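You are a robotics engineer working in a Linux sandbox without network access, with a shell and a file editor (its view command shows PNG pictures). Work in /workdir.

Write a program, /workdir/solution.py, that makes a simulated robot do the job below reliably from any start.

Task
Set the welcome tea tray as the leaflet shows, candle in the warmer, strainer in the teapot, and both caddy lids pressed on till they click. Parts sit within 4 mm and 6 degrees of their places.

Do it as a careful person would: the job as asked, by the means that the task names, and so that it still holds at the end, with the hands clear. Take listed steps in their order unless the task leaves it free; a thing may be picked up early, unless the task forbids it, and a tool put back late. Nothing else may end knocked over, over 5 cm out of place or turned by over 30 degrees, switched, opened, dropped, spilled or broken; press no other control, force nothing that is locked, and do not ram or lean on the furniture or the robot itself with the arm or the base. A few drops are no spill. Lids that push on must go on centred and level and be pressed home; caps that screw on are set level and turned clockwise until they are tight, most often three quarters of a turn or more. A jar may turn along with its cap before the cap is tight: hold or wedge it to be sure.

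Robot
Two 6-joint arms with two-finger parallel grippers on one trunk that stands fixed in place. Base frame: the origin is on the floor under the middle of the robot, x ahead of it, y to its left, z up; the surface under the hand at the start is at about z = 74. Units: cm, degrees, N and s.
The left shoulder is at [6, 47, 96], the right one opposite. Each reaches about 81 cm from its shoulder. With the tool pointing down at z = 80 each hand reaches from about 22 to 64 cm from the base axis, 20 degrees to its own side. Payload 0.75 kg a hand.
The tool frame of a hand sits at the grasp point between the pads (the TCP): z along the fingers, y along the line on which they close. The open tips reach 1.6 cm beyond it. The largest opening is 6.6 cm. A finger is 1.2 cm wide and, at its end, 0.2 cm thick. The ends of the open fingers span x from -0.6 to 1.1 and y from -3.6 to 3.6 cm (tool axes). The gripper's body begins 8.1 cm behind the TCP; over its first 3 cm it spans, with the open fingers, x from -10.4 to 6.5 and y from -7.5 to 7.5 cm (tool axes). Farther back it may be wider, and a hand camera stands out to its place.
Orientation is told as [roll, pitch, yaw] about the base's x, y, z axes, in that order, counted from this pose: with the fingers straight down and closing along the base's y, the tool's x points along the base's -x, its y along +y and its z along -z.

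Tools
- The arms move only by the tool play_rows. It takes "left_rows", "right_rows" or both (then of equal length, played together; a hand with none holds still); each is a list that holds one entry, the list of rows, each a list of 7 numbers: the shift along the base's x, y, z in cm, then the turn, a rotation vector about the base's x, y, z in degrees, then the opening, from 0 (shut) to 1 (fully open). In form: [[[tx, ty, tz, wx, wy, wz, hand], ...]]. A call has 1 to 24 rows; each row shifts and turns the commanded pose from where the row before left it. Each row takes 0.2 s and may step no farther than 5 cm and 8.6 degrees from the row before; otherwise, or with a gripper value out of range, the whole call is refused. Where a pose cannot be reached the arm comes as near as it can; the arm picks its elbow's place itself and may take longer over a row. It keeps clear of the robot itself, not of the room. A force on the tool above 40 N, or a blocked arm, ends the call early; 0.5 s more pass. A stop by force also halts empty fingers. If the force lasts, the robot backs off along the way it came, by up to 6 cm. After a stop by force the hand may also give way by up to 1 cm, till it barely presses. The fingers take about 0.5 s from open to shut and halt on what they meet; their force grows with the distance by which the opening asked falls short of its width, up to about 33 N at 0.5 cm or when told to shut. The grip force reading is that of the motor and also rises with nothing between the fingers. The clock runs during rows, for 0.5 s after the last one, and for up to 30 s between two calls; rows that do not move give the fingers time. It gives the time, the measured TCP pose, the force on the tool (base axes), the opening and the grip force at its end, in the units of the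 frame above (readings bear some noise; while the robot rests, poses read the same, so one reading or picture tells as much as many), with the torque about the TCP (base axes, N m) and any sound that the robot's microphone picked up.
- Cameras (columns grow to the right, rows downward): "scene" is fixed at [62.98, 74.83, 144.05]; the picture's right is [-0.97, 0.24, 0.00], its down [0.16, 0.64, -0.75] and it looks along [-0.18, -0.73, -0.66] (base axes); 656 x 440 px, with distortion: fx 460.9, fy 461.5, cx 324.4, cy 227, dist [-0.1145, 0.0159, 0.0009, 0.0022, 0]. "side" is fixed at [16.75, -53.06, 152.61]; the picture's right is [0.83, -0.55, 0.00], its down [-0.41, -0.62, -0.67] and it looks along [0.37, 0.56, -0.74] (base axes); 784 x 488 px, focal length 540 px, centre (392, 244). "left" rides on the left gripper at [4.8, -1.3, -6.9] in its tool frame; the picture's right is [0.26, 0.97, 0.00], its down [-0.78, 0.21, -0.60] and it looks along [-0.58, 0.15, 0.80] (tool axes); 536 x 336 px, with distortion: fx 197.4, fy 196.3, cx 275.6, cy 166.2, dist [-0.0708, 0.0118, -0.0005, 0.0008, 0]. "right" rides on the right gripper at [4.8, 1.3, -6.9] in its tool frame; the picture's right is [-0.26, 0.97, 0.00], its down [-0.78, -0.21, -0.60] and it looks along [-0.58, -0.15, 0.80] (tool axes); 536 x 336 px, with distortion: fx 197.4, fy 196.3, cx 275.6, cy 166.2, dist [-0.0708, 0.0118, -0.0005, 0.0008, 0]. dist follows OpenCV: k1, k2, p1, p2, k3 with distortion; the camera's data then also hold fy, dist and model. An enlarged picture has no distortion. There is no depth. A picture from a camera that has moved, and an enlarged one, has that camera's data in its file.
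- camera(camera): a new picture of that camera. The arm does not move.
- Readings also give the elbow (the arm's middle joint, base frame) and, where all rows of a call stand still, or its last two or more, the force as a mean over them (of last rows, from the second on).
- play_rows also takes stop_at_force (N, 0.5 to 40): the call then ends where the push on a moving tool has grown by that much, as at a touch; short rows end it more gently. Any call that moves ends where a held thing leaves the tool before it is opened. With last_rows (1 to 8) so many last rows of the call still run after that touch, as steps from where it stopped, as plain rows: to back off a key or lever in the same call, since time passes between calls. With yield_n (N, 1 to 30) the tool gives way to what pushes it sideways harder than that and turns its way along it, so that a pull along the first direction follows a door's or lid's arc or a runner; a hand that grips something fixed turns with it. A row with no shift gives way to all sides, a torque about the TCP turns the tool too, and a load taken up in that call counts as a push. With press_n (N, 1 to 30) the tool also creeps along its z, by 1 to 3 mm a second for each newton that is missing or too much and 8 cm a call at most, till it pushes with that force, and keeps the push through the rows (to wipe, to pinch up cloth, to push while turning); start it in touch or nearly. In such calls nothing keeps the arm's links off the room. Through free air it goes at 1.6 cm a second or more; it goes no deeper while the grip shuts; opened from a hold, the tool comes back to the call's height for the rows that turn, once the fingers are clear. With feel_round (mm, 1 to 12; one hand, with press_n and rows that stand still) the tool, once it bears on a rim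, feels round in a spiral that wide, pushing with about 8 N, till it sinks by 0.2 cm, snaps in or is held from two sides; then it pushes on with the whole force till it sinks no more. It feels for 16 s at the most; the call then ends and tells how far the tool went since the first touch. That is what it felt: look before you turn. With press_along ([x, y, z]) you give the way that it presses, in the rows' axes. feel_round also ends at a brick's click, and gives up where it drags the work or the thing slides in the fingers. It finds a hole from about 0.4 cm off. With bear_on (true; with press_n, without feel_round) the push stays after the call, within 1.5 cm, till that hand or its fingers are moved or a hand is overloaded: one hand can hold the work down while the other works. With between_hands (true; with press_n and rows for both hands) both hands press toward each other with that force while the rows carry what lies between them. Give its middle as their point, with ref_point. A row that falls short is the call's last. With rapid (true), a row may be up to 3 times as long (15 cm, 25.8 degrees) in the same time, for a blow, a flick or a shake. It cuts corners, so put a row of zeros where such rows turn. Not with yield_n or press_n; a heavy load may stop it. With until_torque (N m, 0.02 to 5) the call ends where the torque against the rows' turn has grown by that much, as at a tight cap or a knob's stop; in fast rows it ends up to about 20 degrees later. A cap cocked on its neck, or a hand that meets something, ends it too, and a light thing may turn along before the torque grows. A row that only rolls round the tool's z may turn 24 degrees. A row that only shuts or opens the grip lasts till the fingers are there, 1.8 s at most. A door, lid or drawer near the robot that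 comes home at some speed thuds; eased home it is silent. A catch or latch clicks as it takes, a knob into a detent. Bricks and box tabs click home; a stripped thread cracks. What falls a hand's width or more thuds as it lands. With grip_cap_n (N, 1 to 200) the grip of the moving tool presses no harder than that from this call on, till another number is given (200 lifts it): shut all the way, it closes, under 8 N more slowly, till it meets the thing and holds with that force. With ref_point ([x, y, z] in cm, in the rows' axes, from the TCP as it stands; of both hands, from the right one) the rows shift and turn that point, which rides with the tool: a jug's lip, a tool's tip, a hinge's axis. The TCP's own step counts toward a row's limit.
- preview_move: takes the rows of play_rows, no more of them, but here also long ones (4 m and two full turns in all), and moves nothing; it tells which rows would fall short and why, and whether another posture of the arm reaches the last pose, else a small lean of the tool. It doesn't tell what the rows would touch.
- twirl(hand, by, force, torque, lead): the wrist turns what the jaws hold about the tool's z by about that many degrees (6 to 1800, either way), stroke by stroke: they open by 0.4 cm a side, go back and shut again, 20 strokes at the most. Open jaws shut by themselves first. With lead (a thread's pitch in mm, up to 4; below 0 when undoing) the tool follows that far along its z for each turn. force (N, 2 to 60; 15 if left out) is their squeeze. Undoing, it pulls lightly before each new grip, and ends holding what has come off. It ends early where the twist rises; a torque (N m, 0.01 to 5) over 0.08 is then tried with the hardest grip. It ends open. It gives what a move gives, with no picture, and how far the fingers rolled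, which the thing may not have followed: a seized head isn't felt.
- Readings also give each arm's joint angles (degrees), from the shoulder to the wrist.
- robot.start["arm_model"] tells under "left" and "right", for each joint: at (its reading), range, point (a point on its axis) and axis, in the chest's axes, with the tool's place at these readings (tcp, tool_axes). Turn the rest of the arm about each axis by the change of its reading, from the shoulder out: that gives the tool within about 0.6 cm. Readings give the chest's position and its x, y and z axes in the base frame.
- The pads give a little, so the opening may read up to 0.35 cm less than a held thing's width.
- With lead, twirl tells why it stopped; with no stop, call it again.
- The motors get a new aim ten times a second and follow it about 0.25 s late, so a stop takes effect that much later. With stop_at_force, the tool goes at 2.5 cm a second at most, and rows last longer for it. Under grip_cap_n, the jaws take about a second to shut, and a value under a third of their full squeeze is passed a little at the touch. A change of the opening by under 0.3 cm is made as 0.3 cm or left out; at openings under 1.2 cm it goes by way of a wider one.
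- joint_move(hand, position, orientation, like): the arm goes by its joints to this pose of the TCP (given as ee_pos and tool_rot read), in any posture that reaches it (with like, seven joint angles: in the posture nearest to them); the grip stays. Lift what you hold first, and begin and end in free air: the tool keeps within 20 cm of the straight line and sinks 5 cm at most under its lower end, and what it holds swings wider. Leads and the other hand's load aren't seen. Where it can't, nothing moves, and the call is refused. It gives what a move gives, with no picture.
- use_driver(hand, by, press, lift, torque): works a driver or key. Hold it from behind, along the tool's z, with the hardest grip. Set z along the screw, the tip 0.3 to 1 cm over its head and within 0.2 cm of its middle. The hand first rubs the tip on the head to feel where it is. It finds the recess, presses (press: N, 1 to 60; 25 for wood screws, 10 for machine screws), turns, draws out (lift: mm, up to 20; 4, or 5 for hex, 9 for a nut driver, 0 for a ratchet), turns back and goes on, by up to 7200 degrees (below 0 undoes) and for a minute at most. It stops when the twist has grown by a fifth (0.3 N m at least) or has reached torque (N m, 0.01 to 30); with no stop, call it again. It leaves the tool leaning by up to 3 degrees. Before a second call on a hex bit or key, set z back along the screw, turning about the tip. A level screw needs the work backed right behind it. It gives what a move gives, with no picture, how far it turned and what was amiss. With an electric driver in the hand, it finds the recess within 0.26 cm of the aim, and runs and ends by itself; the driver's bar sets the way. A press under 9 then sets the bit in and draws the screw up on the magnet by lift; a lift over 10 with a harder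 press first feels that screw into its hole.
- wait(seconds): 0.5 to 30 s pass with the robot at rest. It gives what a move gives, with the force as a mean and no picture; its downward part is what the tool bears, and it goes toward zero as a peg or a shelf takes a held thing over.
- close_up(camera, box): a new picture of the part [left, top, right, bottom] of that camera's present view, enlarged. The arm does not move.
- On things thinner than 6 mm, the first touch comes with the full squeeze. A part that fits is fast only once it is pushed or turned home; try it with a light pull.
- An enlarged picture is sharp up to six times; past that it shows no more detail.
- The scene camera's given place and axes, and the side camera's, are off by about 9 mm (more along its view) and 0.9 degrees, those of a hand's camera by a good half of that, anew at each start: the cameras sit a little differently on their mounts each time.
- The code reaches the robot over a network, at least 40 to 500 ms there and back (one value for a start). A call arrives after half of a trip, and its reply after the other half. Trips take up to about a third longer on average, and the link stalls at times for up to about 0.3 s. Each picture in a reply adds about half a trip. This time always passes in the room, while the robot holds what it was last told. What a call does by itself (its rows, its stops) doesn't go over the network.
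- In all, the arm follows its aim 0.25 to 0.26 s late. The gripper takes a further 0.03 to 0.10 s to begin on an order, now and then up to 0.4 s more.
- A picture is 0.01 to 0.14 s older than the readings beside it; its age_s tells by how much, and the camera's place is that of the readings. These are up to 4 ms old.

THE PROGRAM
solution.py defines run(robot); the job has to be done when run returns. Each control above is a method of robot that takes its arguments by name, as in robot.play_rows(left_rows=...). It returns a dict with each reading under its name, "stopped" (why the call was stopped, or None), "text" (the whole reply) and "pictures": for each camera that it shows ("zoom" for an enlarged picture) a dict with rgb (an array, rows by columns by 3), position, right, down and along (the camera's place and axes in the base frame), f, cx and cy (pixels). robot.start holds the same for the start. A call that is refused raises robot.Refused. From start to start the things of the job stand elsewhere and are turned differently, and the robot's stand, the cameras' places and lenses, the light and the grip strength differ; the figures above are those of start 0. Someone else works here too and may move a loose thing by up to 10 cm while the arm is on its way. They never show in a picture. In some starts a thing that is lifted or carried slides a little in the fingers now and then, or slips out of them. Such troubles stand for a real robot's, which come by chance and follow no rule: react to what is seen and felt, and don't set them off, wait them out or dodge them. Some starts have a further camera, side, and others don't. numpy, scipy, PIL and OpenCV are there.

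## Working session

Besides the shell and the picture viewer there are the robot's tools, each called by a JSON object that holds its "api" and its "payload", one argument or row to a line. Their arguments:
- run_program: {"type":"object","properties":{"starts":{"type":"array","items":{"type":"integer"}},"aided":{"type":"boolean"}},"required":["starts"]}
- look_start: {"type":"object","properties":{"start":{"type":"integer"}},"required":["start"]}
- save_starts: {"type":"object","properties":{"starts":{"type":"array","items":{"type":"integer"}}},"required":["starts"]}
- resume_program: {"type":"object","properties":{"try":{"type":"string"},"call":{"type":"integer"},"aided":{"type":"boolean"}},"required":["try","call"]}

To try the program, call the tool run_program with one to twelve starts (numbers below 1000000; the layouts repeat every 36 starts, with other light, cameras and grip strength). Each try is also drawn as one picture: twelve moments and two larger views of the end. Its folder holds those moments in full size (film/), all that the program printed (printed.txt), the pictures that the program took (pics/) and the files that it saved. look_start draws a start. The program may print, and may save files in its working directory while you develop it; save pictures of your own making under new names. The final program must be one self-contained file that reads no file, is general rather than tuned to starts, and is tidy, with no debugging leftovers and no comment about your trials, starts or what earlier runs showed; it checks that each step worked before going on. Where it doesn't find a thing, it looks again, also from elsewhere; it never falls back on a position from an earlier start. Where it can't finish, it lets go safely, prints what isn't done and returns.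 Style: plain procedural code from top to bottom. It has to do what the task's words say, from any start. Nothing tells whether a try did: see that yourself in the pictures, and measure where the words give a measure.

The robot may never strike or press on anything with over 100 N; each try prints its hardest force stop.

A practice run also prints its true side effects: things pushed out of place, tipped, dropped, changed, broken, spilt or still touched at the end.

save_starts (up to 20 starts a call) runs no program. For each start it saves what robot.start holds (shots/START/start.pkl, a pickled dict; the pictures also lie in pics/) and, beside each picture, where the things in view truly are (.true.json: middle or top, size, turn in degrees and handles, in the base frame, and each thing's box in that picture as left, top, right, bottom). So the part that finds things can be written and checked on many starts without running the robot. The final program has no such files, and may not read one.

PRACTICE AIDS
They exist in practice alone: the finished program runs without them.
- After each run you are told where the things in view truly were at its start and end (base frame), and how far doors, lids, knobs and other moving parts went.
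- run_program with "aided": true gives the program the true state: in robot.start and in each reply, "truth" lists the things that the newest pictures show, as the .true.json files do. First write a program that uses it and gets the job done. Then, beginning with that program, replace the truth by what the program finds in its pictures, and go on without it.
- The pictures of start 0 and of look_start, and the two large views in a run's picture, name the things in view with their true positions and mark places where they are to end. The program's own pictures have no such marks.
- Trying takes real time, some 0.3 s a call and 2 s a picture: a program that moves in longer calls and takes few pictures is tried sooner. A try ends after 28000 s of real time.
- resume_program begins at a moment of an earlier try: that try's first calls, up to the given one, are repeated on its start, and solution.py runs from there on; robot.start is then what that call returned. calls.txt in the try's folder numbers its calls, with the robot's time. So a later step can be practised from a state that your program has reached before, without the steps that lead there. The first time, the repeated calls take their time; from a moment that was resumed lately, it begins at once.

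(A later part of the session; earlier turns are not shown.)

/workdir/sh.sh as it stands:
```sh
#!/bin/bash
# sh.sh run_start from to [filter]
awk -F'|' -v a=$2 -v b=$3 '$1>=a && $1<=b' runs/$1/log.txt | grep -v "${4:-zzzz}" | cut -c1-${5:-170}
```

{"api": "run_program", "payload": {
  "starts": [191,199,202,205,183,186,189,194,197,201,208,211]
}}

```text
start 191: the program ran to its end; ended at 829 s after 575 calls; force stops 1, the hardest at 40 N; side effects: none; picture: runs/019_start191/film.png
truly, at the start (base frame, cm): welcome tea tray middle [58.3, 2.2, 75.0], turned -89.0 degrees; teapot warmer middle [40.1, 26.5, 76.1], turned -170.0 degrees; warmer candle middle [40.2, 16.5, 74.8], turned 123.0 degrees; steel warmer ring middle [51.6, 23.5, 74.8], turned 90.0 degrees; green teapot middle [63.4, 26.8, 77.7], turned 95.0 degrees; tea strainer middle [41.9, 3.6, 76.5], turned 71.0 degrees; teapot lid middle [40.4, -7.3, 75.5], turned 97.0 degrees; white tea cup middle [66.8, -20.7, 76.6], turned -69.0 degrees; white tea cup middle [69.4, -34.5, 76.6], turned 53.0 degrees; milk portion middle [33.0, -2.0, 75.2], turned 12.0 degrees; milk portion middle [38.8, -14.9, 75.2], turned -107.0 degrees; green tea caddy middle [55.7, -35.4, 77.0], turned -113.0 degrees; red tea caddy middle [39.0, -36.7, 77.0], turned -75.0 degrees; caddy lid middle [55.8, -18.2, 74.8], turned -178.0 degrees; caddy lid middle [53.1, -26.6, 74.8], turned -102.0 degrees; leaf sprig middle [39.3, 42.0, 76.4], turned -96.0 degrees
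truly, at the end (base frame, cm): welcome tea tray middle [55.9, 2.8, 75.0], turned -82.0 degrees; teapot warmer middle [58.4, 11.1, 76.7], turned 144.0 degrees; warmer candle middle [58.4, 11.2, 75.8], turned 101.0 degrees; steel warmer ring middle [58.5, 11.0, 79.0], turned 54.0 degrees; green teapot middle [58.1, 10.8, 82.7], turned -141.0 degrees; tea strainer middle [58.4, 11.1, 84.9], turned 111.0 degrees; teapot lid middle [58.3, 11.1, 88.3], turned 95.0 degrees; white tea cup middle [51.0, 0.1, 77.2], turned -51.0 degrees; white tea cup middle [52.1, -7.7, 77.2], turned 96.0 degrees; milk portion middle [48.3, 12.7, 75.9], turned -50.0 degrees; milk portion middle [49.1, 7.0, 75.9], turned -101.0 degrees; green tea caddy middle [61.3, 0.5, 77.6], turned 6.0 degrees; red tea caddy middle [62.2, -6.5, 77.6], turned 74.0 degrees; caddy lid middle [61.3, 0.5, 80.3], turned 124.0 degrees; caddy lid middle [62.2, -6.5, 80.3], turned -152.0 degrees; thin red candle middle [44.3, -44.0, 77.9], turned 90.0 degrees
The tray is set.

start 199: the program ran to its end; ended at 1728 s after 1164 calls; force stops 0; side effects: none; picture: runs/019_start199/film.png
truly, at the start (base frame, cm): welcome tea tray middle [61.2, -4.3, 75.0], turned 96.0 degrees; teapot warmer middle [34.8, 25.0, 76.1], turned -1.0 degrees; warmer candle middle [41.9, -18.3, 74.8], turned -75.0 degrees; steel warmer ring middle [46.9, 23.4, 74.8], turned 6.0 degrees; green teapot middle [65.7, 22.3, 77.7], turned 76.0 degrees; tea strainer middle [42.9, 0.8, 76.5], turned 49.0 degrees; teapot lid middle [37.5, 10.1, 75.5], turned 160.0 degrees; white tea cup middle [78.1, -36.5, 76.6], turned -134.0 degrees; white tea cup middle [61.2, -39.2, 76.6], turned 72.0 degrees; milk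 portion middle [35.6, -13.6, 75.2], turned -78.0 degrees; milk portion middle [53.5, -42.9, 75.2], turned 116.0 degrees; green tea caddy middle [44.9, -41.6, 77.0], turned 63.0 degrees; red tea caddy middle [51.2, -33.7, 77.0], turned 163.0 degrees; caddy lid middle [63.6, -28.4, 74.8], turned -55.0 degrees; caddy lid middle [37.6, -28.3, 74.8], turned -141.0 degrees; leaf sprig middle [39.3, 37.0, 76.4], turned -96.0 degrees
truly, at the end (base frame, cm): welcome tea tray middle [61.2, -4.2, 75.0], turned 96.0 degrees; teapot warmer middle [58.6, -12.5, 76.7], turned -168.0 degrees; warmer candle middle [58.7, -12.6, 75.8], turned -84.0 degrees; steel warmer ring middle [58.7, -12.5, 79.0], turned -37.0 degrees; green teapot middle [58.4, -12.8, 82.7], turned -128.0 degrees; tea strainer middle [42.9, 0.8, 76.5], turned 49.0 degrees; teapot lid middle [37.5, 10.1, 75.5], turned 160.0 degrees; white tea cup middle [78.1, -36.5, 76.6], turned -134.0 degrees; white tea cup middle [65.3, 6.1, 77.2], turned 89.0 degrees; milk portion middle [68.0, -8.8, 75.9], turned 5.0 degrees; milk portion middle [68.7, -14.3, 75.9], turned -27.0 degrees; green tea caddy middle [35.1, -0.7, 77.0], turned -98.0 degrees; red tea caddy middle [55.2, 5.1, 77.6], turned -70.0 degrees; caddy lid middle [63.6, -28.4, 74.8], turned -55.0 degrees; caddy lid middle [55.2, 5.1, 80.3], turned -9.0 degrees; thin red candle middle [44.3, -49.0, 77.9], turned 90.0 degrees
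the right arm was stopped in row 11 (right hand): the held thing left the tool; the commanded pose is now the measured one
Not done: teapot in its place, strainer in its place, lid in its place, green in its place, cap 1 in its place, cup 1 in its place, cap 1 clicked

start 202: the program ran to its end; ended at 826 s after 399 calls; force stops 0; side effects: none; picture: runs/019_start202/film.png
truly, at the start (base frame, cm): welcome tea tray middle [56.5, -0.1, 75.0], turned -95.0 degrees; teapot warmer middle [34.8, 27.3, 76.1], turned -98.0 degrees; warmer candle middle [31.1, 13.6, 74.8], turned -69.0 degrees; steel warmer ring middle [47.1, 24.1, 74.8], turned 103.0 degrees; green teapot middle [62.4, 25.2, 77.7], turned 98.0 degrees; tea strainer middle [29.8, -16.6, 76.5], turned -39.0 degrees; teapot lid middle [38.3, -6.5, 75.5], turned 136.0 degrees; white tea cup middle [49.4, -24.5, 76.6], turned 61.0 degrees; white tea cup middle [72.9, -23.8, 76.6], turned 133.0 degrees; milk portion middle [36.5, 5.4, 75.2], turned 16.0 degrees; milk portion middle [38.5, -27.2, 75.2], turned -59.0 degrees; green tea caddy middle [28.3, -2.6, 77.0], turned -90.0 degrees; red tea caddy middle [51.7, -33.2, 77.0], turned 129.0 degrees; caddy lid middle [38.7, -20.2, 74.8], turned 95.0 degrees; caddy lid middle [35.9, -35.2, 74.8], turned -10.0 degrees; thin red candle middle [39.3, -44.0, 77.9], turned 90.0 degrees
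truly, at the end (base frame, cm): welcome tea tray middle [54.3, 3.1, 75.0], turned -96.0 degrees; teapot warmer middle [58.6, 10.7, 76.7], turned -140.0 degrees; warmer candle middle [58.7, 10.6, 75.8], turned -55.0 degrees; steel warmer ring middle [58.7, 10.6, 79.0], turned 130.0 degrees; green teapot middle [58.2, 10.4, 82.7], turned -155.0 degrees; tea strainer middle [58.6, 10.7, 84.9], turned 15.0 degrees; teapot lid middle [58.6, 10.7, 88.3], turned 159.0 degrees; white tea cup middle [48.9, 1.6, 77.2], turned 80.0 degrees; white tea cup middle [48.1, -6.1, 77.2], turned 153.0 degrees; milk portion middle [49.2, 14.4, 75.9], turned 120.0 degrees; milk portion middle [48.7, 8.9, 75.9], turned -5.0 degrees; green tea caddy middle [58.9, -0.4, 77.6], turned 162.0 degrees; red tea caddy middle [58.2, -7.4, 77.6], turned -166.0 degrees; caddy lid middle [58.9, -0.4, 80.3], turned -154.0 degrees; caddy lid middle [58.2, -7.4, 80.3], turned 110.0 degrees; thin red candle middle [39.3, -44.0, 77.9], turned 90.0 degrees
The tray is set.

start 205: the program ran to its end; ended at 764 s after 453 calls; force stops 0; side effects: none; picture: runs/019_start205/film.png
truly, at the start (base frame, cm): welcome tea tray middle [52.8, -4.8, 75.0], turned -85.0 degrees; teapot warmer middle [33.4, 17.8, 76.1], turned 33.0 degrees; warmer candle middle [30.9, 1.0, 74.8], turned 110.0 degrees; steel warmer ring middle [46.5, 25.7, 74.8], turned 172.0 degrees; green teapot middle [58.3, 23.1, 77.7], turned 91.0 degrees; tea strainer middle [36.2, -7.3, 76.5], turned 101.0 degrees; teapot lid middle [28.9, -16.8, 75.5], turned -21.0 degrees; white tea cup middle [63.5, -26.6, 76.6], turned 91.0 degrees; white tea cup middle [74.5, -32.6, 76.6], turned -21.0 degrees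; milk portion middle [28.5, -28.5, 75.2], turned -55.0 degrees; milk portion middle [51.2, -24.0, 75.2], turned -34.0 degrees; green tea caddy middle [60.8, -41.3, 77.0], turned 148.0 degrees; red tea caddy middle [42.2, -28.5, 77.0], turned -141.0 degrees; caddy lid middle [53.0, -37.5, 74.8], turned -127.0 degrees; caddy lid middle [31.3, -42.9, 74.8], turned 82.0 degrees; thin red candle middle [39.3, -49.0, 77.9], turned 90.0 degrees
truly, at the end (base frame, cm): welcome tea tray middle [53.0, -2.3, 75.0], turned -87.0 degrees; teapot warmer middle [56.0, 5.9, 76.7], turned -25.0 degrees; warmer candle middle [56.1, 5.9, 75.8], turned 93.0 degrees; steel warmer ring middle [56.1, 5.9, 79.0], turned 122.0 degrees; green teapot middle [55.8, 5.6, 82.7], turned -146.0 degrees; tea strainer middle [56.2, 5.8, 84.9], turned 133.0 degrees; teapot lid middle [56.2, 5.7, 88.3], turned 43.0 degrees; white tea cup middle [47.9, -4.7, 77.2], turned 115.0 degrees; white tea cup middle [48.4, -12.5, 77.2], turned 68.0 degrees; milk portion middle [46.4, 2.4, 75.9], turned -176.0 degrees; milk portion middle [46.1, 8.1, 75.9], turned -91.0 degrees; green tea caddy middle [58.1, -5.1, 77.6], turned -125.0 degrees; red tea caddy middle [58.6, -12.0, 77.6], turned -138.0 degrees; caddy lid middle [58.1, -5.1, 80.3], turned -22.0 degrees; caddy lid middle [58.6, -12.0, 80.3], turned -144.0 degrees; thin red candle middle [39.3, -49.0, 77.9], turned 90.0 degrees
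the warmer is not where it was
The tray is set.

start 183: the program ran to its end; ended at 750 s after 494 calls; force stops 0; side effects: none; picture: runs/019_start183/film.png
truly, at the start (base frame, cm): welcome tea tray middle [53.4, 1.9, 75.0], turned -82.0 degrees; teapot warmer middle [32.9, 25.6, 76.1], turned 84.0 degrees; warmer candle middle [30.9, 16.0, 74.8], turned -132.0 degrees; steel warmer ring middle [45.8, 29.4, 74.8], turned -61.0 degrees; green teapot middle [59.3, 27.5, 77.7], turned 90.0 degrees; tea strainer middle [31.8, 6.8, 76.5], turned 94.0 degrees; teapot lid middle [33.8, -3.8, 75.5], turned 90.0 degrees; white tea cup middle [45.3, -33.6, 76.6], turned -152.0 degrees; white tea cup middle [54.8, -37.5, 76.6], turned -3.0 degrees; milk portion middle [32.7, -27.1, 75.2], turned 115.0 degrees; milk portion middle [62.9, -21.8, 75.2], turned -80.0 degrees; green tea caddy middle [41.6, -23.2, 77.0], turned -113.0 degrees; red tea caddy middle [54.2, -27.9, 77.0], turned 44.0 degrees; caddy lid middle [34.5, -19.8, 74.8], turned 8.0 degrees; caddy lid middle [32.5, -12.4, 74.8], turned -166.0 degrees; thin red candle middle [39.3, -44.0, 77.9], turned 90.0 degrees
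truly, at the end (base frame, cm): welcome tea tray middle [53.6, 1.8, 75.0], turned -83.0 degrees; teapot warmer middle [56.1, 10.2, 76.7], turned 21.0 degrees; warmer candle middle [56.1, 10.1, 75.8], turned -145.0 degrees; steel warmer ring middle [56.2, 10.2, 79.0], turned -90.0 degrees; green teapot middle [55.8, 9.9, 82.7], turned -144.0 degrees; tea strainer middle [56.2, 10.1, 84.9], turned 149.0 degrees; teapot lid middle [56.2, 10.1, 88.3], turned 97.0 degrees; white tea cup middle [48.7, -0.9, 77.2], turned -105.0 degrees; white tea cup middle [49.7, -8.6, 77.2], turned 134.0 degrees; milk portion middle [46.7, 6.2, 75.9], turned -8.0 degrees; milk portion middle [46.1, 11.8, 75.9], turned -98.0 degrees; green tea caddy middle [58.9, -0.5, 77.6], turned -1.0 degrees; red tea caddy middle [59.8, -7.5, 77.6], turned 61.0 degrees; caddy lid middle [59.8, -7.5, 80.3], turned -99.0 degrees; caddy lid middle [58.9, -0.5, 80.3], turned 81.0 degrees; thin red candle middle [39.3, -44.0, 77.9], turned 90.0 degrees
The tray is set.

start 186: the program ran to its end; ended at 844 s after 519 calls; force stops 0; side effects: none; picture: runs/019_start186/film.png
truly, at the start (base frame, cm): welcome tea tray middle [54.8, 5.7, 75.0], turned -98.0 degrees; teapot warmer middle [32.7, 30.8, 76.1], turned 171.0 degrees; warmer candle middle [30.7, -0.9, 74.8], turned 27.0 degrees; steel warmer ring middle [44.4, 31.9, 74.8], turned -89.0 degrees; green teapot middle [56.0, 32.7, 77.7], turned 91.0 degrees; tea strainer middle [35.9, -10.5, 76.5], turned 1.0 degrees; teapot lid middle [34.7, 10.7, 75.5], turned 176.0 degrees; white tea cup middle [58.3, -16.7, 76.6], turned 106.0 degrees; white tea cup middle [72.2, -21.9, 76.6], turned -104.0 degrees; milk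 portion middle [46.7, -14.2, 75.2], turned 0.0 degrees; milk portion middle [40.2, -18.9, 75.2], turned -51.0 degrees; green tea caddy middle [51.4, -29.3, 77.0], turned -30.0 degrees; red tea caddy middle [34.4, -30.7, 77.0], turned 113.0 degrees; caddy lid middle [43.4, -32.1, 74.8], turned -16.0 degrees; caddy lid middle [48.1, -20.7, 74.8], turned 118.0 degrees; thin red candle middle [39.3, -39.0, 77.9], turned 90.0 degrees
truly, at the end (base frame, cm): welcome tea tray middle [54.8, 5.7, 75.0], turned -98.0 degrees; teapot warmer middle [59.4, 13.0, 76.7], turned 102.0 degrees; warmer candle middle [59.5, 13.0, 75.8], turned 30.0 degrees; steel warmer ring middle [59.3, 13.0, 79.0], turned -137.0 degrees; green teapot middle [58.9, 12.8, 82.7], turned -157.0 degrees; tea strainer middle [59.4, 13.0, 84.9], turned 26.0 degrees; teapot lid middle [59.4, 13.0, 88.3], turned -167.0 degrees; white tea cup middle [48.3, -3.3, 77.2], turned 80.0 degrees; white tea cup middle [49.3, 4.4, 77.2], turned -72.0 degrees; milk portion middle [49.3, 11.8, 75.9], turned 53.0 degrees; milk portion middle [50.2, 17.2, 75.9], turned -34.0 degrees; green tea caddy middle [59.2, 2.0, 77.6], turned 80.0 degrees; red tea caddy middle [58.4, -4.9, 77.6], turned -141.0 degrees; caddy lid middle [58.4, -4.9, 80.3], turned 100.0 degrees; caddy lid middle [59.2, 2.0, 80.3], turned 42.0 degrees; thin red candle middle [39.3, -39.0, 77.9], turned 90.0 degrees
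the left arm was stopped in row 1 (left hand): the held thing left the tool; the commanded pose is now the measured one
the right arm was stopped in row 8 (right hand): the held thing left the tool; the commanded pose is now the measured one
The tray is set.

start 189: the program ran to its end; ended at 994 s after 498 calls; force stops 0; side effects: none; picture: runs/019_start189/film.png
truly, at the start (base frame, cm): welcome tea tray middle [53.3, 12.9, 75.0], turned -87.0 degrees; teapot warmer middle [32.2, 35.7, 76.1], turned 131.0 degrees; warmer candle middle [34.3, 20.5, 74.8], turned -123.0 degrees; steel warmer ring middle [46.8, 39.3, 74.8], turned -8.0 degrees; green teapot middle [59.3, 37.5, 77.7], turned 90.0 degrees; tea strainer middle [33.4, 11.4, 76.5], turned 90.0 degrees; teapot lid middle [36.5, 3.1, 75.5], turned 103.0 degrees; white tea cup middle [52.7, -17.4, 76.6], turned 88.0 degrees; white tea cup middle [70.1, -24.5, 76.6], turned 142.0 degrees; milk portion middle [28.6, -3.6, 75.2], turned -128.0 degrees; milk portion middle [27.2, 21.6, 75.2], turned -98.0 degrees; green tea caddy middle [40.2, -13.4, 77.0], turned -85.0 degrees; red tea caddy middle [32.7, -25.2, 77.0], turned -4.0 degrees; caddy lid middle [40.5, -22.8, 74.8], turned 135.0 degrees; caddy lid middle [51.8, -8.5, 74.8], turned 97.0 degrees; leaf sprig middle [34.3, 52.0, 76.4], turned -96.0 degrees
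truly, at the end (base frame, cm): welcome tea tray middle [53.3, 12.9, 75.0], turned -87.0 degrees; teapot warmer middle [56.4, 21.0, 76.7], turned 84.0 degrees; warmer candle middle [56.4, 20.9, 75.8], turned -120.0 degrees; steel warmer ring middle [56.5, 20.9, 79.0], turned -27.0 degrees; green teapot middle [56.2, 20.6, 82.7], turned -146.0 degrees; tea strainer middle [56.5, 21.0, 84.9], turned 114.0 degrees; teapot lid middle [56.5, 21.0, 88.3], turned 126.0 degrees; white tea cup middle [48.5, 2.8, 77.2], turned 85.0 degrees; white tea cup middle [48.2, 10.6, 77.2], turned -145.0 degrees; milk portion middle [46.6, 23.4, 75.9], turned -49.0 degrees; milk portion middle [46.9, 17.8, 75.9], turned 25.0 degrees; green tea caddy middle [58.4, 10.1, 77.6], turned -7.0 degrees; red tea caddy middle [58.8, 3.1, 77.6], turned 108.0 degrees; caddy lid middle [58.8, 3.1, 80.3], turned -135.0 degrees; caddy lid middle [58.4, 10.1, 80.3], turned 145.0 degrees; leaf sprig middle [34.3, 52.0, 76.4], turned -96.0 degrees
the left arm was stopped in row 8 (left hand): the held thing left the tool; the commanded pose is now the measured one
the right arm was stopped in row 11 (right hand): the held thing left the tool; the commanded pose is now the measured one
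the cap 2 is not where it was
the right arm was stopped in row 7 (right hand): the held thing left the tool; the commanded pose is now the measured one
The tray is set.

start 194: the program ran to its end; ended at 604 s after 382 calls; force stops 0; side effects: none; picture: runs/019_start194/film.png
truly, at the start (base frame, cm): welcome tea tray middle [48.7, 2.4, 75.0], turned -92.0 degrees; teapot warmer middle [30.6, 21.0, 76.1], turned 172.0 degrees; warmer candle middle [31.6, 33.1, 74.8], turned 41.0 degrees; steel warmer ring middle [44.2, 28.8, 74.8], turned -149.0 degrees; green teapot middle [61.0, 27.5, 77.7], turned 99.0 degrees; tea strainer middle [37.9, -22.9, 76.5], turned -81.0 degrees; teapot lid middle [31.4, 8.5, 75.5], turned -151.0 degrees; white tea cup middle [56.0, -17.9, 76.6], turned 74.0 degrees; white tea cup middle [47.2, -24.5, 76.6], turned 169.0 degrees; milk portion middle [30.9, -13.9, 75.2], turned -114.0 degrees; milk portion middle [33.1, -2.9, 75.2], turned 110.0 degrees; green tea caddy middle [30.2, -24.0, 77.0], turned 8.0 degrees; red tea caddy middle [59.6, -26.7, 77.0], turned 45.0 degrees; caddy lid middle [49.5, -33.5, 74.8], turned 164.0 degrees; caddy lid middle [31.8, -34.6, 74.8], turned -148.0 degrees; thin red candle middle [39.3, -44.0, 77.9], turned 90.0 degrees
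truly, at the end (base frame, cm): welcome tea tray middle [48.8, 2.4, 75.0], turned -92.0 degrees; teapot warmer middle [52.7, 10.3, 76.7], turned -130.0 degrees; warmer candle middle [52.7, 10.4, 75.8], turned -45.0 degrees; steel warmer ring middle [52.6, 10.3, 79.0], turned 164.0 degrees; green teapot middle [52.2, 10.1, 82.7], turned -150.0 degrees; tea strainer middle [52.5, 10.4, 84.9], turned 53.0 degrees; teapot lid middle [52.5, 10.4, 88.3], turned -148.0 degrees; white tea cup middle [43.3, -7.2, 77.2], turned 92.0 degrees; white tea cup middle [43.5, 0.6, 77.2], turned -168.0 degrees; milk portion middle [42.7, 7.9, 75.9], turned -75.0 degrees; milk portion middle [42.9, 13.5, 75.9], turned 118.0 degrees; green tea caddy middle [53.8, -0.7, 77.6], turned -88.0 degrees; red tea caddy middle [53.5, -7.7, 77.6], turned 64.0 degrees; caddy lid middle [53.5, -7.7, 80.3], turned -112.0 degrees; caddy lid middle [53.7, -0.7, 80.3], turned -14.0 degrees; thin red candle middle [39.3, -44.0, 77.9], turned 90.0 degrees
The tray is set.

start 197: the program ran to its end; ended at 831 s after 468 calls; force stops 1, the hardest at 40 N; side effects: none; picture: runs/019_start197/film.png
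truly, at the start (base frame, cm): welcome tea tray middle [54.3, 2.5, 75.0], turned -88.0 degrees; teapot warmer middle [33.5, 30.0, 76.1], turned -78.0 degrees; warmer candle middle [28.7, 11.5, 74.8], turned -13.0 degrees; steel warmer ring middle [50.2, 25.7, 74.8], turned 106.0 degrees; green teapot middle [68.5, 28.4, 77.7], turned 95.0 degrees; tea strainer middle [34.8, 19.2, 76.5], turned -91.0 degrees; teapot lid middle [32.0, -6.1, 75.5], turned -47.0 degrees; white tea cup middle [60.9, -19.6, 76.6], turned -113.0 degrees; white tea cup middle [50.8, -18.5, 76.6], turned -174.0 degrees; milk portion middle [31.7, -17.8, 75.2], turned 21.0 degrees; milk portion middle [50.6, -32.2, 75.2], turned -89.0 degrees; green tea caddy middle [42.1, -26.7, 77.0], turned 141.0 degrees; red tea caddy middle [32.6, 4.6, 77.0], turned 115.0 degrees; caddy lid middle [41.7, -36.0, 74.8], turned -79.0 degrees; caddy lid middle [33.6, -26.5, 74.8], turned -50.0 degrees; thin red candle middle [39.3, -44.0, 77.9], turned 90.0 degrees
truly, at the end (base frame, cm): welcome tea tray middle [54.5, 2.4, 75.0], turned -88.0 degrees; teapot warmer middle [57.9, 10.4, 76.7], turned -138.0 degrees; warmer candle middle [57.9, 10.3, 75.8], turned 94.0 degrees; steel warmer ring middle [57.9, 10.4, 79.0], turned 68.0 degrees; green teapot middle [57.4, 10.1, 82.7], turned -148.0 degrees; tea strainer middle [57.8, 10.5, 84.9], turned -66.0 degrees; teapot lid middle [57.9, 10.6, 88.3], turned -10.0 degrees; white tea cup middle [49.5, -7.6, 77.2], turned -101.0 degrees; white tea cup middle [49.3, 0.2, 77.2], turned -157.0 degrees; milk portion middle [47.9, 13.1, 75.9], turned 19.0 degrees; milk portion middle [48.2, 7.4, 75.9], turned -2.0 degrees; green tea caddy middle [59.6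, -0.4, 77.6], turned -111.0 degrees; red tea caddy middle [59.7, -7.5, 77.6], turned 83.0 degrees; caddy lid middle [59.6, -0.4, 80.3], turned 62.0 degrees; caddy lid middle [59.7, -7.5, 80.3], turned 58.0 degrees; thin red candle middle [39.3, -44.0, 77.9], turned 90.0 degrees
the right arm was stopped in row 5 (right hand): the force on the tool passed its limit at 40 N (the readings are from after the stop); the commanded pose is now the measured one
The tray is set.

start 201: the program ran to its end; ended at 726 s after 472 calls; force stops 0; side effects: none; picture: runs/019_start201/film.png
truly, at the start (base frame, cm): welcome tea tray middle [56.1, 2.9, 75.0], turned -91.0 degrees; teapot warmer middle [30.2, 28.1, 76.1], turned -53.0 degrees; warmer candle middle [37.4, 17.6, 74.8], turned 70.0 degrees; steel warmer ring middle [46.6, 30.4, 74.8], turned -12.0 degrees; green teapot middle [59.3, 27.5, 77.7], turned 90.0 degrees; tea strainer middle [36.9, 1.3, 76.5], turned -83.0 degrees; teapot lid middle [49.6, -17.9, 75.5], turned -95.0 degrees; white tea cup middle [60.9, -23.3, 76.6], turned -117.0 degrees; white tea cup middle [40.0, -20.4, 76.6], turned -17.0 degrees; milk portion middle [36.2, -13.3, 75.2], turned 174.0 degrees; milk portion middle [39.3, 11.1, 75.2], turned 7.0 degrees; green tea caddy middle [41.9, -33.8, 77.0], turned 159.0 degrees; red tea caddy middle [75.2, -31.1, 77.0], turned -71.0 degrees; caddy lid middle [31.1, -31.2, 74.8], turned 2.0 degrees; caddy lid middle [54.3, -34.5, 74.8], turned -97.0 degrees; thin red candle middle [39.3, -44.0, 77.9], turned 90.0 degrees
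truly, at the end (base frame, cm): welcome tea tray middle [54.2, 4.1, 75.0], turned -91.0 degrees; teapot warmer middle [58.0, 12.0, 76.7], turned 53.0 degrees; warmer candle middle [58.0, 11.9, 75.8], turned 95.0 degrees; steel warmer ring middle [58.1, 12.0, 79.0], turned -46.0 degrees; green teapot middle [57.6, 11.8, 82.7], turned -151.0 degrees; tea strainer middle [58.0, 12.1, 84.9], turned 42.0 degrees; teapot lid middle [57.9, 12.0, 88.3], turned -93.0 degrees; white tea cup middle [48.9, 2.2, 77.2], turned -88.0 degrees; white tea cup middle [48.8, -5.6, 77.2], turned -5.0 degrees; milk portion middle [48.1, 9.3, 75.9], turned -177.0 degrees; milk portion middle [48.2, 15.0, 75.9], turned 64.0 degrees; green tea caddy middle [59.1, 1.0, 77.6], turned -40.0 degrees; red tea caddy middle [58.9, -6.1, 77.6], turned -45.0 degrees; caddy lid middle [58.9, -6.1, 80.3], turned 119.0 degrees; caddy lid middle [59.1, 1.0, 80.3], turned 6.0 degrees; thin red candle middle [39.3, -44.0, 77.9], turned 90.0 degrees
The tray is set.

start 208: the program ran to its end; ended at 1145 s after 550 calls; force stops 0; side effects: none; picture: runs/019_start208/film.png
truly, at the start (base frame, cm): welcome tea tray middle [56.5, -8.7, 75.0], turned -91.0 degrees; teapot warmer middle [38.0, 18.9, 76.1], turned -175.0 degrees; warmer candle middle [41.6, 3.8, 74.8], turned 56.0 degrees; steel warmer ring middle [50.6, 17.3, 74.8], turned 64.0 degrees; green teapot middle [63.7, 17.6, 77.7], turned 88.0 degrees; tea strainer middle [39.8, -4.6, 76.5], turned -26.0 degrees; teapot lid middle [33.6, 8.8, 75.5], turned 76.0 degrees; white tea cup middle [36.4, -16.8, 76.6], turned -27.0 degrees; white tea cup middle [65.3, -32.6, 76.6], turned -155.0 degrees; milk portion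 middle [42.3, -34.9, 75.2], turned 113.0 degrees; milk portion middle [40.4, -42.2, 75.2], turned -113.0 degrees; green tea caddy middle [38.8, -25.6, 77.0], turned 4.0 degrees; red tea caddy middle [53.0, -30.5, 77.0], turned -1.0 degrees; caddy lid middle [51.4, -44.8, 74.8], turned 157.0 degrees; caddy lid middle [70.6, -43.4, 74.8], turned 110.0 degrees; thin red candle middle [44.3, -54.0, 77.9], turned 90.0 degrees
truly, at the end (base frame, cm): welcome tea tray middle [52.9, -10.7, 75.0], turned -68.0 degrees; teapot warmer middle [53.2, -2.0, 76.7], turned 93.0 degrees; warmer candle middle [53.2, -2.1, 75.8], turned 68.0 degrees; steel warmer ring middle [53.3, -2.1, 79.0], turned 26.0 degrees; green teapot middle [52.9, -2.5, 82.7], turned -128.0 degrees; tea strainer middle [53.1, -2.0, 84.9], turned -12.0 degrees; teapot lid middle [53.1, -1.9, 88.3], turned 58.0 degrees; white tea cup middle [48.9, -14.5, 77.2], turned -25.0 degrees; white tea cup middle [51.9, -21.7, 77.2], turned -113.0 degrees; milk portion middle [43.1, -3.0, 75.9], turned 169.0 degrees; milk portion middle [45.2, -8.1, 75.9], turned -110.0 degrees; green tea caddy middle [58.7, -11.6, 77.6], turned 31.0 degrees; red tea caddy middle [61.3, -18.0, 77.6], turned 7.0 degrees; caddy lid middle [58.7, -11.6, 80.3], turned -116.0 degrees; caddy lid middle [61.3, -18.0, 80.3], turned 167.0 degrees; thin red candle middle [44.3, -54.0, 77.9], turned 90.0 degrees
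The tray is set.

start 211: the program ran to its end; ended at 670 s after 410 calls; force stops 0; side effects: none; picture: runs/019_start211/film.png
truly, at the start (base frame, cm): welcome tea tray middle [51.2, 2.6, 75.0], turned -94.0 degrees; teapot warmer middle [31.0, 19.7, 76.1], turned -51.0 degrees; warmer candle middle [31.5, -18.2, 74.8], turned 98.0 degrees; steel warmer ring middle [46.9, 28.0, 74.8], turned 146.0 degrees; green teapot middle [61.0, 28.1, 77.7], turned 85.0 degrees; tea strainer middle [33.4, 7.6, 76.5], turned 25.0 degrees; teapot lid middle [31.9, -2.1, 75.5], turned 90.0 degrees; white tea cup middle [73.4, -25.1, 76.6], turned 26.0 degrees; white tea cup middle [48.9, -31.5, 76.6], turned 75.0 degrees; milk portion middle [29.2, -24.3, 75.2], turned -147.0 degrees; milk portion middle [31.7, -34.1, 75.2], turned -155.0 degrees; green tea caddy middle [42.9, -18.7, 77.0], turned -14.0 degrees; red tea caddy middle [58.3, -34.1, 77.0], turned -7.0 degrees; caddy lid middle [66.9, -16.6, 74.8], turned -10.0 degrees; caddy lid middle [38.5, -27.1, 74.8], turned -76.0 degrees; thin red candle middle [39.3, -44.0, 77.9], turned 90.0 degrees
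truly, at the end (base frame, cm): welcome tea tray middle [51.2, 2.6, 75.0], turned -94.0 degrees; teapot warmer middle [55.4, 10.3, 76.7], turned 16.0 degrees; warmer candle middle [55.4, 10.2, 75.8], turned 26.0 degrees; steel warmer ring middle [55.4, 10.3, 79.0], turned 101.0 degrees; green teapot middle [55.0, 10.1, 82.7], turned -154.0 degrees; tea strainer middle [55.4, 10.3, 84.9], turned 61.0 degrees; teapot lid middle [55.4, 10.4, 88.3], turned 146.0 degrees; white tea cup middle [45.4, -6.8, 77.2], turned 27.0 degrees; white tea cup middle [45.9, 1.0, 77.2], turned 106.0 degrees; milk portion middle [45.8, 13.8, 75.9], turned -111.0 degrees; milk portion middle [45.4, 8.3, 75.9], turned -40.0 degrees; green tea caddy middle [56.0, -0.7, 77.6], turned 56.0 degrees; red tea caddy middle [55.6, -7.7, 77.6], turned 28.0 degrees; caddy lid middle [56.0, -0.7, 80.3], turned 12.0 degrees; caddy lid middle [55.6, -7.7, 80.3], turned -38.0 degrees; thin red candle middle [39.3, -44.0, 77.9], turned 90.0 degrees
The tray is set.
```

```bash
cd /workdir && ./sh.sh 019_start199 0 1200 'locate|in hand|sprang|lower|seat|grip miss|recognise|push' 140 | awk '{k=$0; sub(/^[0-9]+\|/,"",k); print}' | head -150
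```

```text
30|warmer -> warmer left cost 8.4 tilt 30 spot True
32|   locate 0.80 [ 0.00  0.00  0.00 -0.00  0.01 -0.00]
35|   locate 0.66 [-0.00  0.00 -0.00 -0.00  0.00 -0.00]
36|   grip miss [-0.07  0.06 -0.06] width 0.4
37|  set down warmer None [46.00 -9.50 74.00] lean 0
40|   in hand 0.73 [-0.25  0.10  0.02 -1.05  0.05  2.22]
42|   lower from [-0.01  0.08  0.24] to -0.15 left [ 0.14 -0.14 -0.04]
43|   in hand 0.69 [-0.03  0.04 -0.01 -0.37 -0.13  0.21]
43|   down? [ 0.19 -0.17  0.01] highest 0.06 lean 0.5
44|   sprang [ 0.14 -0.04  0.19] 5
46|   let go level 0.76 [-0.01 -0.06  0.07] askew 0.75 [-0.01 -0.06  0.08] lean 0.5 turn 0.0
46|   seat None lost False
46|   first place milk 2 2.7 -> inf
46|milk 1 -> milk 2 right cost 5.4 tilt 51 spot False
49|   locate 0.80 [ 0.01 -0.02  0.01  0.02 -0.00 -0.00]
53|   locate 0.83 [-0.00  0.01  0.00 -0.01 -0.01 -0.00]
54|   grip miss [ 0.01 -0.04 -0.13] width 3.25
55|  set down milk 1 milk 2 [68.76 -8.55 74.78] lean 0
58|   in hand 0.78 [ 0.16  0.02 -0.12 -0.05 -0.01  0.10]
60|   in hand 0.82 [-0.02 -0.04  0.04  0.03 -0.07 -0.34]
64|   lower from [-0.03  0.01  1.08] to -0.15 left [0.35 0.12 0.91]
65|   in hand 0.84 [ 0.18 -0.03 -0.13 -0.04  9.01  0.21]
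65|   down? [ 0.09 -0.07  0.88] highest 1.09 lean 8.7
66|  set down milk 1 milk 2 [68.79 -8.55 74.75] lean 0
68|   in hand 0.78 [ 0.02  0.02 -0.09  0.16 -0.03 -0.03]
70|   in hand 0.73 [-0.08 -0.01  0.12 -0.22  0.00  0.12]
72|   lower from [0.06 0.04 1.42] to -0.15 left [0.09 0.10 0.02]
73|   in hand 0.70 [-0.07 -0.00 -0.02  0.15 -2.99 -0.17]
73|   down? [ 0.09 -0.08  0.03] highest 0.07 lean 1.7
74|   sprang [ 0.01 -0.13  0.02] 5
76|   let go level 0.82 [ 0.01 -0.06  0.06] askew 0.81 [ 0.01 -0.06  0.07] lean 0.6 turn 0.0
76|   seat milk 2 lost False
76|warmer -> warmer right cost 1.9 tilt 15 spot False
78|   locate 0.77 [-0.00  0.00 -0.01  0.00  0.02 -0.00]
83|   locate 0.76 [-0.01  0.00 -0.01  0.01  0.08  0.00]
84|   grip miss [-0.04  0.04 -0.04] width 0.32
85|  set down warmer warmer [ 59.37 -12.39  74.73] lean 0
87|   in hand 0.79 [-0.39 -0.09  0.14  0.39  0.39  2.81]
89|   in hand 0.81 [ 0.00 -0.01 -0.00  0.03 -0.01  0.03]
92|   lower from [ 0.03 -0.01  1.41] to -0.15 left [0.16 0.08 0.61]
93|   in hand 0.77 [ 0.01  0.03 -0.05 -0.50 -0.02 -0.02]
93|   down? [0.07 0.07 0.66] highest 0.71 lean 0.6
96|   lower from [0.04 0.07 1.28] to -0.15 left [-0.04  0.05  0.31]
97|   lower from [0.04 0.07 1.28] to -0.45 left [-0.01  0.06  0.15]
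98|   in hand 0.77 [-0.01 -0.02  0.05  0.39  0.02  0.00]
98|   down? [-0.03 -0.03  0.13] highest 0.19 lean 0.8
99|   sprang [-0.06 -0.04 -0.02] 5
101|   let go level 0.85 [-0.05 -0.05 -0.04] askew 0.86 [-0.06 -0.05 -0.04] lean 0.3 turn 0.0
101|   seat warmer lost False
101|candle -> candle right cost 4.9 tilt 12 spot False
103|   locate 0.67 [ 0.01  0.01 -0.01 -0.00  0.02  0.00]
106|   locate 0.81 [-0.00 -0.00  0.01  0.01 -0.02 -0.00]
107|   grip miss [-0.03  0.08 -0.09] width 3.69
108|  set down candle None [38.50 -9.50 74.00] lean 0
110|   in hand 0.76 [ 0.03 -0.05  0.02 -0.34  0.11  0.03]
112|   lower from [-0.14 -0.08  0.45] to -0.15 left [0.09 0.06 0.03]
113|   in hand 0.78 [-0.05 -0.04  0.28  0.52  0.58 -0.16]
113|   down? [ 0.06  0.03 -0.18] highest -0.11 lean 2.1
114|   sprang [0.12 0.02 0.15] 5
116|   let go level 0.70 [-0.10 -0.01 -0.03] askew 0.65 [-0.08 -0.01 -0.11] lean 0.9 turn 0.0
116|   seat None lost False
116|candle -> candle right cost 5.4 tilt 15 spot False
118|   locate 0.68 [-0.00  0.00 -0.01 -0.01  0.02  0.00]
121|   locate 0.74 [-0.01 -0.01  0.02  0.01 -0.02 -0.00]
122|   grip miss [ 0.00 -0.08 -0.16] width 3.69
123|  set down candle candle [ 59.31 -12.52  75.08] lean 0
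125|   in hand 0.78 [-0.02 -0.05 -0.10  2.06  0.65 -0.53]
127|   in hand 0.78 [ 0.01  0.00 -0.01 -1.10  0.24  0.35]
130|   lower from [-0.05 -0.03  0.72] to -0.15 left [ 0.09 -0.01  0.14]
131|   in hand 0.77 [ 0.08  0.01  0.11 -1.26  3.31  0.45]
131|   down? [-0.05 -0.07  0.01] highest 0.15 lean 4.6
132|   sprang [-0.09  0.12 -0.00] 0
134|   let go level 0.77 [ 0.03 -0.05 -0.07] askew 0.79 [-0.02 -0.09 -0.08] lean 3.0 turn 0.0
134|   seat candle lost False
134|ring -> ring left cost 7.1 tilt 18 spot True
138|   locate 0.65 [-0.00 -0.00  0.00 -0.00 -0.01 -0.00]
141|   locate 0.64 [-0.00 -0.00  0.00  0.00 -0.01 -0.00]
142|   grip miss [0.08 0.02 0.01] width 0.23
143|  set down ring None [38.50 -8.00 74.00] lean 0
145|   in hand 0.68 [-0.35  0.01  0.17  1.77 -0.78  1.82]
147|   lower from [ 0.22 -0.03  0.36] to -0.15 left [ 0.24 -0.11  0.04]
148|   in hand 0.66 [ 0.00  0.01  0.02  0.09  0.02 -0.05]
148|   down? [ 0.21 -0.08  0.03] highest 0.05 lean 0.3
149|   sprang [ 0.06 -0.03 -0.03] 5
151|   let go level 0.71 [ 0.00  0.00 -0.02] askew 0.70 [ 0.01 -0.00 -0.02] lean 0.3 turn 0.0
151|   seat None lost False
151|ring -> ring right cost 2.3 tilt 15 spot False
154|   locate 0.79 [-0.01  0.01  0.02 -0.00 -0.04  0.00]
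157|   locate 0.75 [-0.01  0.00  0.02 -0.00 -0.03 -0.00]
158|   grip miss [0.07 0.08 0.05] width 0.27
159|  set down ring ring [ 59.35 -12.53  78.18] lean 0
161|   in hand 0.78 [-0.45 -0.01  0.05 -0.80 -0.19 -2.52]
163|   in hand 0.76 [ 0.01  0.02 -0.02 -0.10 -0.03 -0.02]
166|   lower from [-0.01 -0.03  1.21] to -0.15 left [0.06 0.12 0.16]
167|   lower from [-0.01 -0.03  1.21] to -0.45 left [0.03 0.12 0.12]
168|   in hand 0.73 [-0.01 -0.01 -0.02  0.34 -0.31 -0.05]
168|   down? [-0.04  0.08  0.22] highest 0.24 lean 0.3
169|   sprang [-0.10 -0.04  0.04] 5
171|   let go level 0.73 [0.01 0.07 0.08] askew 0.77 [-0.01  0.06  0.12] lean 0.7 turn 0.0
171|   seat ring lost False
171|teapot -> teapot left cost 7.8 tilt 36 spot True
174|   locate 0.67 [-0.00 -0.01  0.00 -0.04  0.01 -0.04]
177|   locate 0.69 [ 0.00 -0.00 -0.00 -0.03  0.01 -0.02]
178|   grip miss [-0.00  0.04  0.04] width 5.85
179|  set down teapot None [ 41.50 -14.00  74.00] lean 0
181|   in hand 0.67 [ 0.01  0.12  0.10 -0.31 -0.15  0.41]
183|   lower from [-0.03  0.03  0.54] to -0.15 left [ 0.04 -0.12  0.04]
184|   in hand 0.69 [-0.00  0.03  0.01 -0.28  0.00 -0.16]
184|   down? [ 0.02 -0.14 -0.01] highest 0.01 lean 0.5
185|   sprang [ 0.04  0.01 -0.02] 5
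187|   let go level 0.71 [-0.03  0.05  0.05] askew 0.71 [-0.02  0.04  0.05] lean 0.5 turn 0.0
187|   seat None lost False
187|   first place milk 1 4.9 -> inf
187|milk 2 -> milk 1 right cost 11.5 tilt 6 spot True
190|   locate 0.73 [-0.00  0.01  0.01  0.00 -0.00  0.00]
193|   locate 0.74 [ 0.00  0.01  0.01 -0.01  0.01  0.00]
194|   grip miss [ 0.02 -0.07 -0.15] width 3.14
195|  set down milk 2 None [ 44.50 -33.50  74.00] lean 0
198|   in hand 0.78 [ 0.12 -0.01 -0.05 -0.24  0.07 -0.02]
200|   lower from [ 0.10 -0.08  0.56] to -0.15 left [ 0.16 -0.05  0.08]
201|   in hand 0.76 [-0.00  0.01  0.01 -0.43 -0.21  0.03]
201|   down? [ 0.11 -0.01  0.07] highest 0.07 lean 0.1
202|   sprang [-0.01  0.10  0.12] 5
204|   let go level 0.76 [ 0.03 -0.00  0.03] askew 0.76 [0.01 0.00 0.07] lean 0.3 turn 0.0
204|   seat None lost False
204|   first place milk 1 4.9 -> inf
204|milk 2 -> milk 1 right cost 6.9 tilt 39 spot False
206|   locate 0.71 [ 0.00  0.02  0.01 -0.04 -0.00  0.00]
209|   locate 0.80 [ 0.00 -0.03  0.01  0.01 -0.02 -0.00]
210|   grip miss [ 0.07  0.01 -0.06] width 3.21
211|  set down milk 2 milk 1 [ 69.43 -14.23  74.70] lean 0
214|   in hand 0.85 [ 0.04 -0.02 -0.06 -0.19  0.17  0.16]
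216|   in hand 0.82 [-0.01 -0.03  0.03  0.24 -0.01 -0.23]
220|   lower from [-0.03  0.06  1.13] to -0.15 left [0.11 0.01 0.02]
221|   in hand 0.80 [-0.01  0.04  0.02 -0.35 -0.16  0.33]
221|   down? [0.07 0.05 0.08] highest 0.10 lean 0.9
222|   sprang [-0.03 -0.04  0.03] 0
224|   let go level 0.78 [0.02 0.02 0.04] askew 0.77 [-0.02  0.01  0.06] lean 0.3 turn 0.0
224|   seat milk 1 lost False
224|teapot -> teapot right cost 1.9 tilt 21 spot False
226|   locate 0.77 [-0.01 -0.00  0.01  0.02 -0.00 -0.62]
231|   locate 0.79 [-0.01  0.00  0.01  0.03 -0.01  0.10]
232|   grip miss [-0.13  0.02  0.05] width 5.95
233|  set down teapot teapot [ 59.33 -12.48  79.05] lean 0
234|      >> stopped in row 11 (right hand): the held thing left the tool; the commanded pose is now the measured one ['stopped in row 11 (r
234|TROUBLE the right arm was stopped in row 11 (right hand): the held thing left the tool; the commanded pose is now the measured one
235|find teapot right [ 50.16 -13.23  74.00]
239|   recognise level 0.29 [ 51.42 -13.22  74.00] lean 0 False
239|   recognise askew 0.46 [ 51.02 -12.98  75.24] lean 20
241|   recognise level 0.33 [ 51.32 -13.22  73.99] lean 0 False
```

View /workdir/runs/019_start199/film.png

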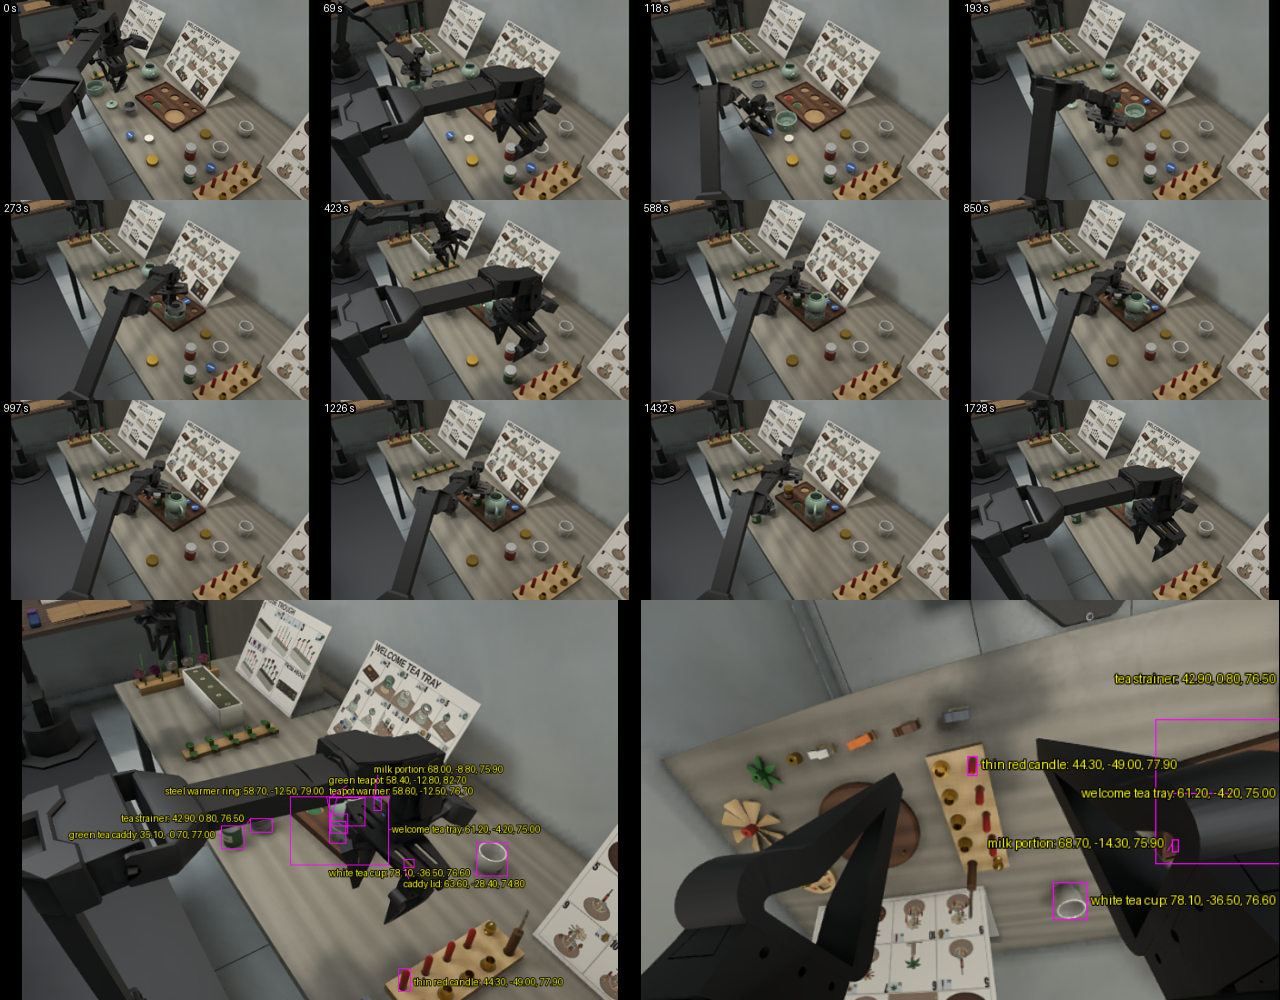

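```bash
cd /workdir && ./sh.sh 019_start199 234 420 'sprang\|lower\|seat\|grip miss\|push' 130 | head -120
```

```text
234|      >> stopped in row 11 (right hand): the held thing left the tool; the commanded pose is now the measured one ['stopped in
234|TROUBLE the right arm was stopped in row 11 (right hand): the held thing left the tool; the commanded pose is now the measured
235|find teapot right [ 50.16 -13.23  74.00]
239|   recognise level 0.29 [ 51.42 -13.22  74.00] lean 0 False
239|   recognise askew 0.46 [ 51.02 -12.98  75.24] lean 20
241|   recognise level 0.33 [ 51.32 -13.22  73.99] lean 0 False
241|   recognise askew 0.40 [ 50.97 -13.09  75.12] lean 20
243|   recognise level 0.34 [ 51.46 -13.10  74.01] lean 0 False
243|   recognise askew 0.40 [ 51.14 -12.75  75.15] lean 20
272|   recognise level 0.35 [ 51.00 -13.49  74.02] lean 0 False
272|   recognise askew 0.40 [ 51.04 -12.71  75.24] lean 20
301|   recognise level 0.27 [ 51.22 -13.05  73.99] lean 0 False
301|   recognise askew 0.38 [ 51.12 -12.77  75.14] lean 19
301|green -> green right cost 3.0 tilt 30 spot False
303|   locate 0.73 [-0.00 -0.00  0.00 -0.00 -0.01 -0.00]
306|   locate 0.79 [-0.00 -0.00 -0.00 -0.00 -0.01  0.00]
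308|  set down green green [56.74 -1.69 74.70] lean 0
311|   in hand 0.78 [ 0.07 -0.01 -0.22 -0.27  0.50  0.31]
313|   in hand 0.80 [ 0.01 -0.01 -0.01  0.02  0.01 -0.02]
319|   in hand 0.77 [-0.00 -0.00 -0.00  0.05 -0.05 -0.02]
319|   down? [0.62 0.16 1.34] highest 1.41 lean 1.9
326|   in hand 0.76 [ 0.00 -0.01  0.00  0.04  0.07 -0.03]
326|   down? [0.30 0.40 1.32] highest 1.38 lean 1.5
331|   in hand 0.77 [-0.01  0.00  0.01 -0.05 -0.14  0.03]
331|   down? [0.28 0.25 1.29] highest 1.34 lean 1.3
332|  set down green green [56.74 -1.70 74.70] lean 0
334|   in hand 0.76 [-0.00  0.00 -0.00  0.02 -0.02 -0.01]
336|   in hand 0.79 [ 0.00  0.00  0.00 -0.07  0.05  0.03]
340|   in hand 0.83 [ 0.00 -0.01 -0.00  0.10  0.00 -0.05]
340|   down? [0.36 0.27 1.28] highest 1.29 lean 0.2
345|   in hand 0.82 [ 0.00 -0.00  0.01  0.06  0.03 -0.03]
345|   down? [0.27 0.56 1.27] highest 1.28 lean 0.1
349|   in hand 0.77 [ 0.00 -0.00 -0.00  0.02  0.01 -0.01]
349|   down? [0.34 0.35 1.32] highest 1.38 lean 1.6
350|  set down green green [56.72 -1.69 74.69] lean 0
352|   in hand 0.77 [ 0.00  0.01 -0.00 -0.10 -0.01  0.07]
354|   in hand 0.83 [-0.00 -0.00 -0.00  0.01 -0.04 -0.01]
357|   in hand 0.77 [ 0.00  0.00 -0.00  0.00  0.02  0.01]
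357|   down? [0.38 0.26 1.30] highest 1.32 lean 0.4
364|   in hand 0.81 [-0.00 -0.01  0.00  0.09 -0.00 -0.07]
364|   down? [0.23 0.50 1.34] highest 1.36 lean 0.4
371|   in hand 0.80 [-0.00  0.00  0.00 -0.00 -0.04  0.00]
371|   down? [0.28 0.24 1.30] highest 1.30 lean 0.1
372|  set down green None [35.50 -0.50 74.00] lean 0
374|   in hand 0.76 [-0.01  0.00  0.01 -0.04 -0.10  0.02]
377|   in hand 0.77 [ 0.01 -0.01 -0.01  0.14  0.06 -0.08]
377|   down? [0.11 0.16 0.06] highest 0.07 lean 0.1
380|   let go level 0.80 [0.09 0.02 0.06] askew 0.80 [0.07 0.01 0.11] lean 0.3 turn 0.0
380|green -> green right cost 2.5 tilt 30 spot False
382|   locate 0.78 [-0.00 -0.00  0.00  0.02 -0.02 -0.00]
385|   locate 0.83 [-0.00 -0.00  0.00 -0.01  0.00 -0.00]
387|  set down green green [56.76 -1.67 74.69] lean 0
389|   in hand 0.80 [-0.08 -0.03 -0.05 -0.11  0.26 -0.04]
391|   in hand 0.82 [ 0.00  0.00 -0.01 -0.01  0.00  0.01]
394|   in hand 0.83 [ 0.05 -0.00 -0.05  0.03  0.74 -0.02]
394|   down? [0.07 0.18 1.03] highest 1.09 lean 1.7
399|   in hand 0.82 [ 0.07  0.00 -0.02 -0.13  1.20  0.08]
399|   down? [0.10 0.30 1.23] highest 1.24 lean 0.4
405|   in hand 0.83 [-0.00 -0.01  0.00  0.03 -0.03 -0.02]
405|   down? [0.33 0.35 1.25] highest 1.25 lean 0.1
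406|  set down green green [56.74 -1.71 74.69] lean 0
408|   in hand 0.80 [ 0.03 -0.03  0.14 -0.05  1.24  0.06]
410|   in hand 0.81 [-0.01  0.01  0.01 -0.09 -0.03  0.06]
414|   in hand 0.81 [ 0.02 -0.00 -0.02  0.02  0.08 -0.01]
414|   down? [0.21 0.11 1.22] highest 1.24 lean 0.6
420|   in hand 0.79 [-0.01 -0.00  0.01 -0.02  0.02  0.03]
420|   down? [0.38 0.51 1.23] highest 1.26 lean 0.9
```

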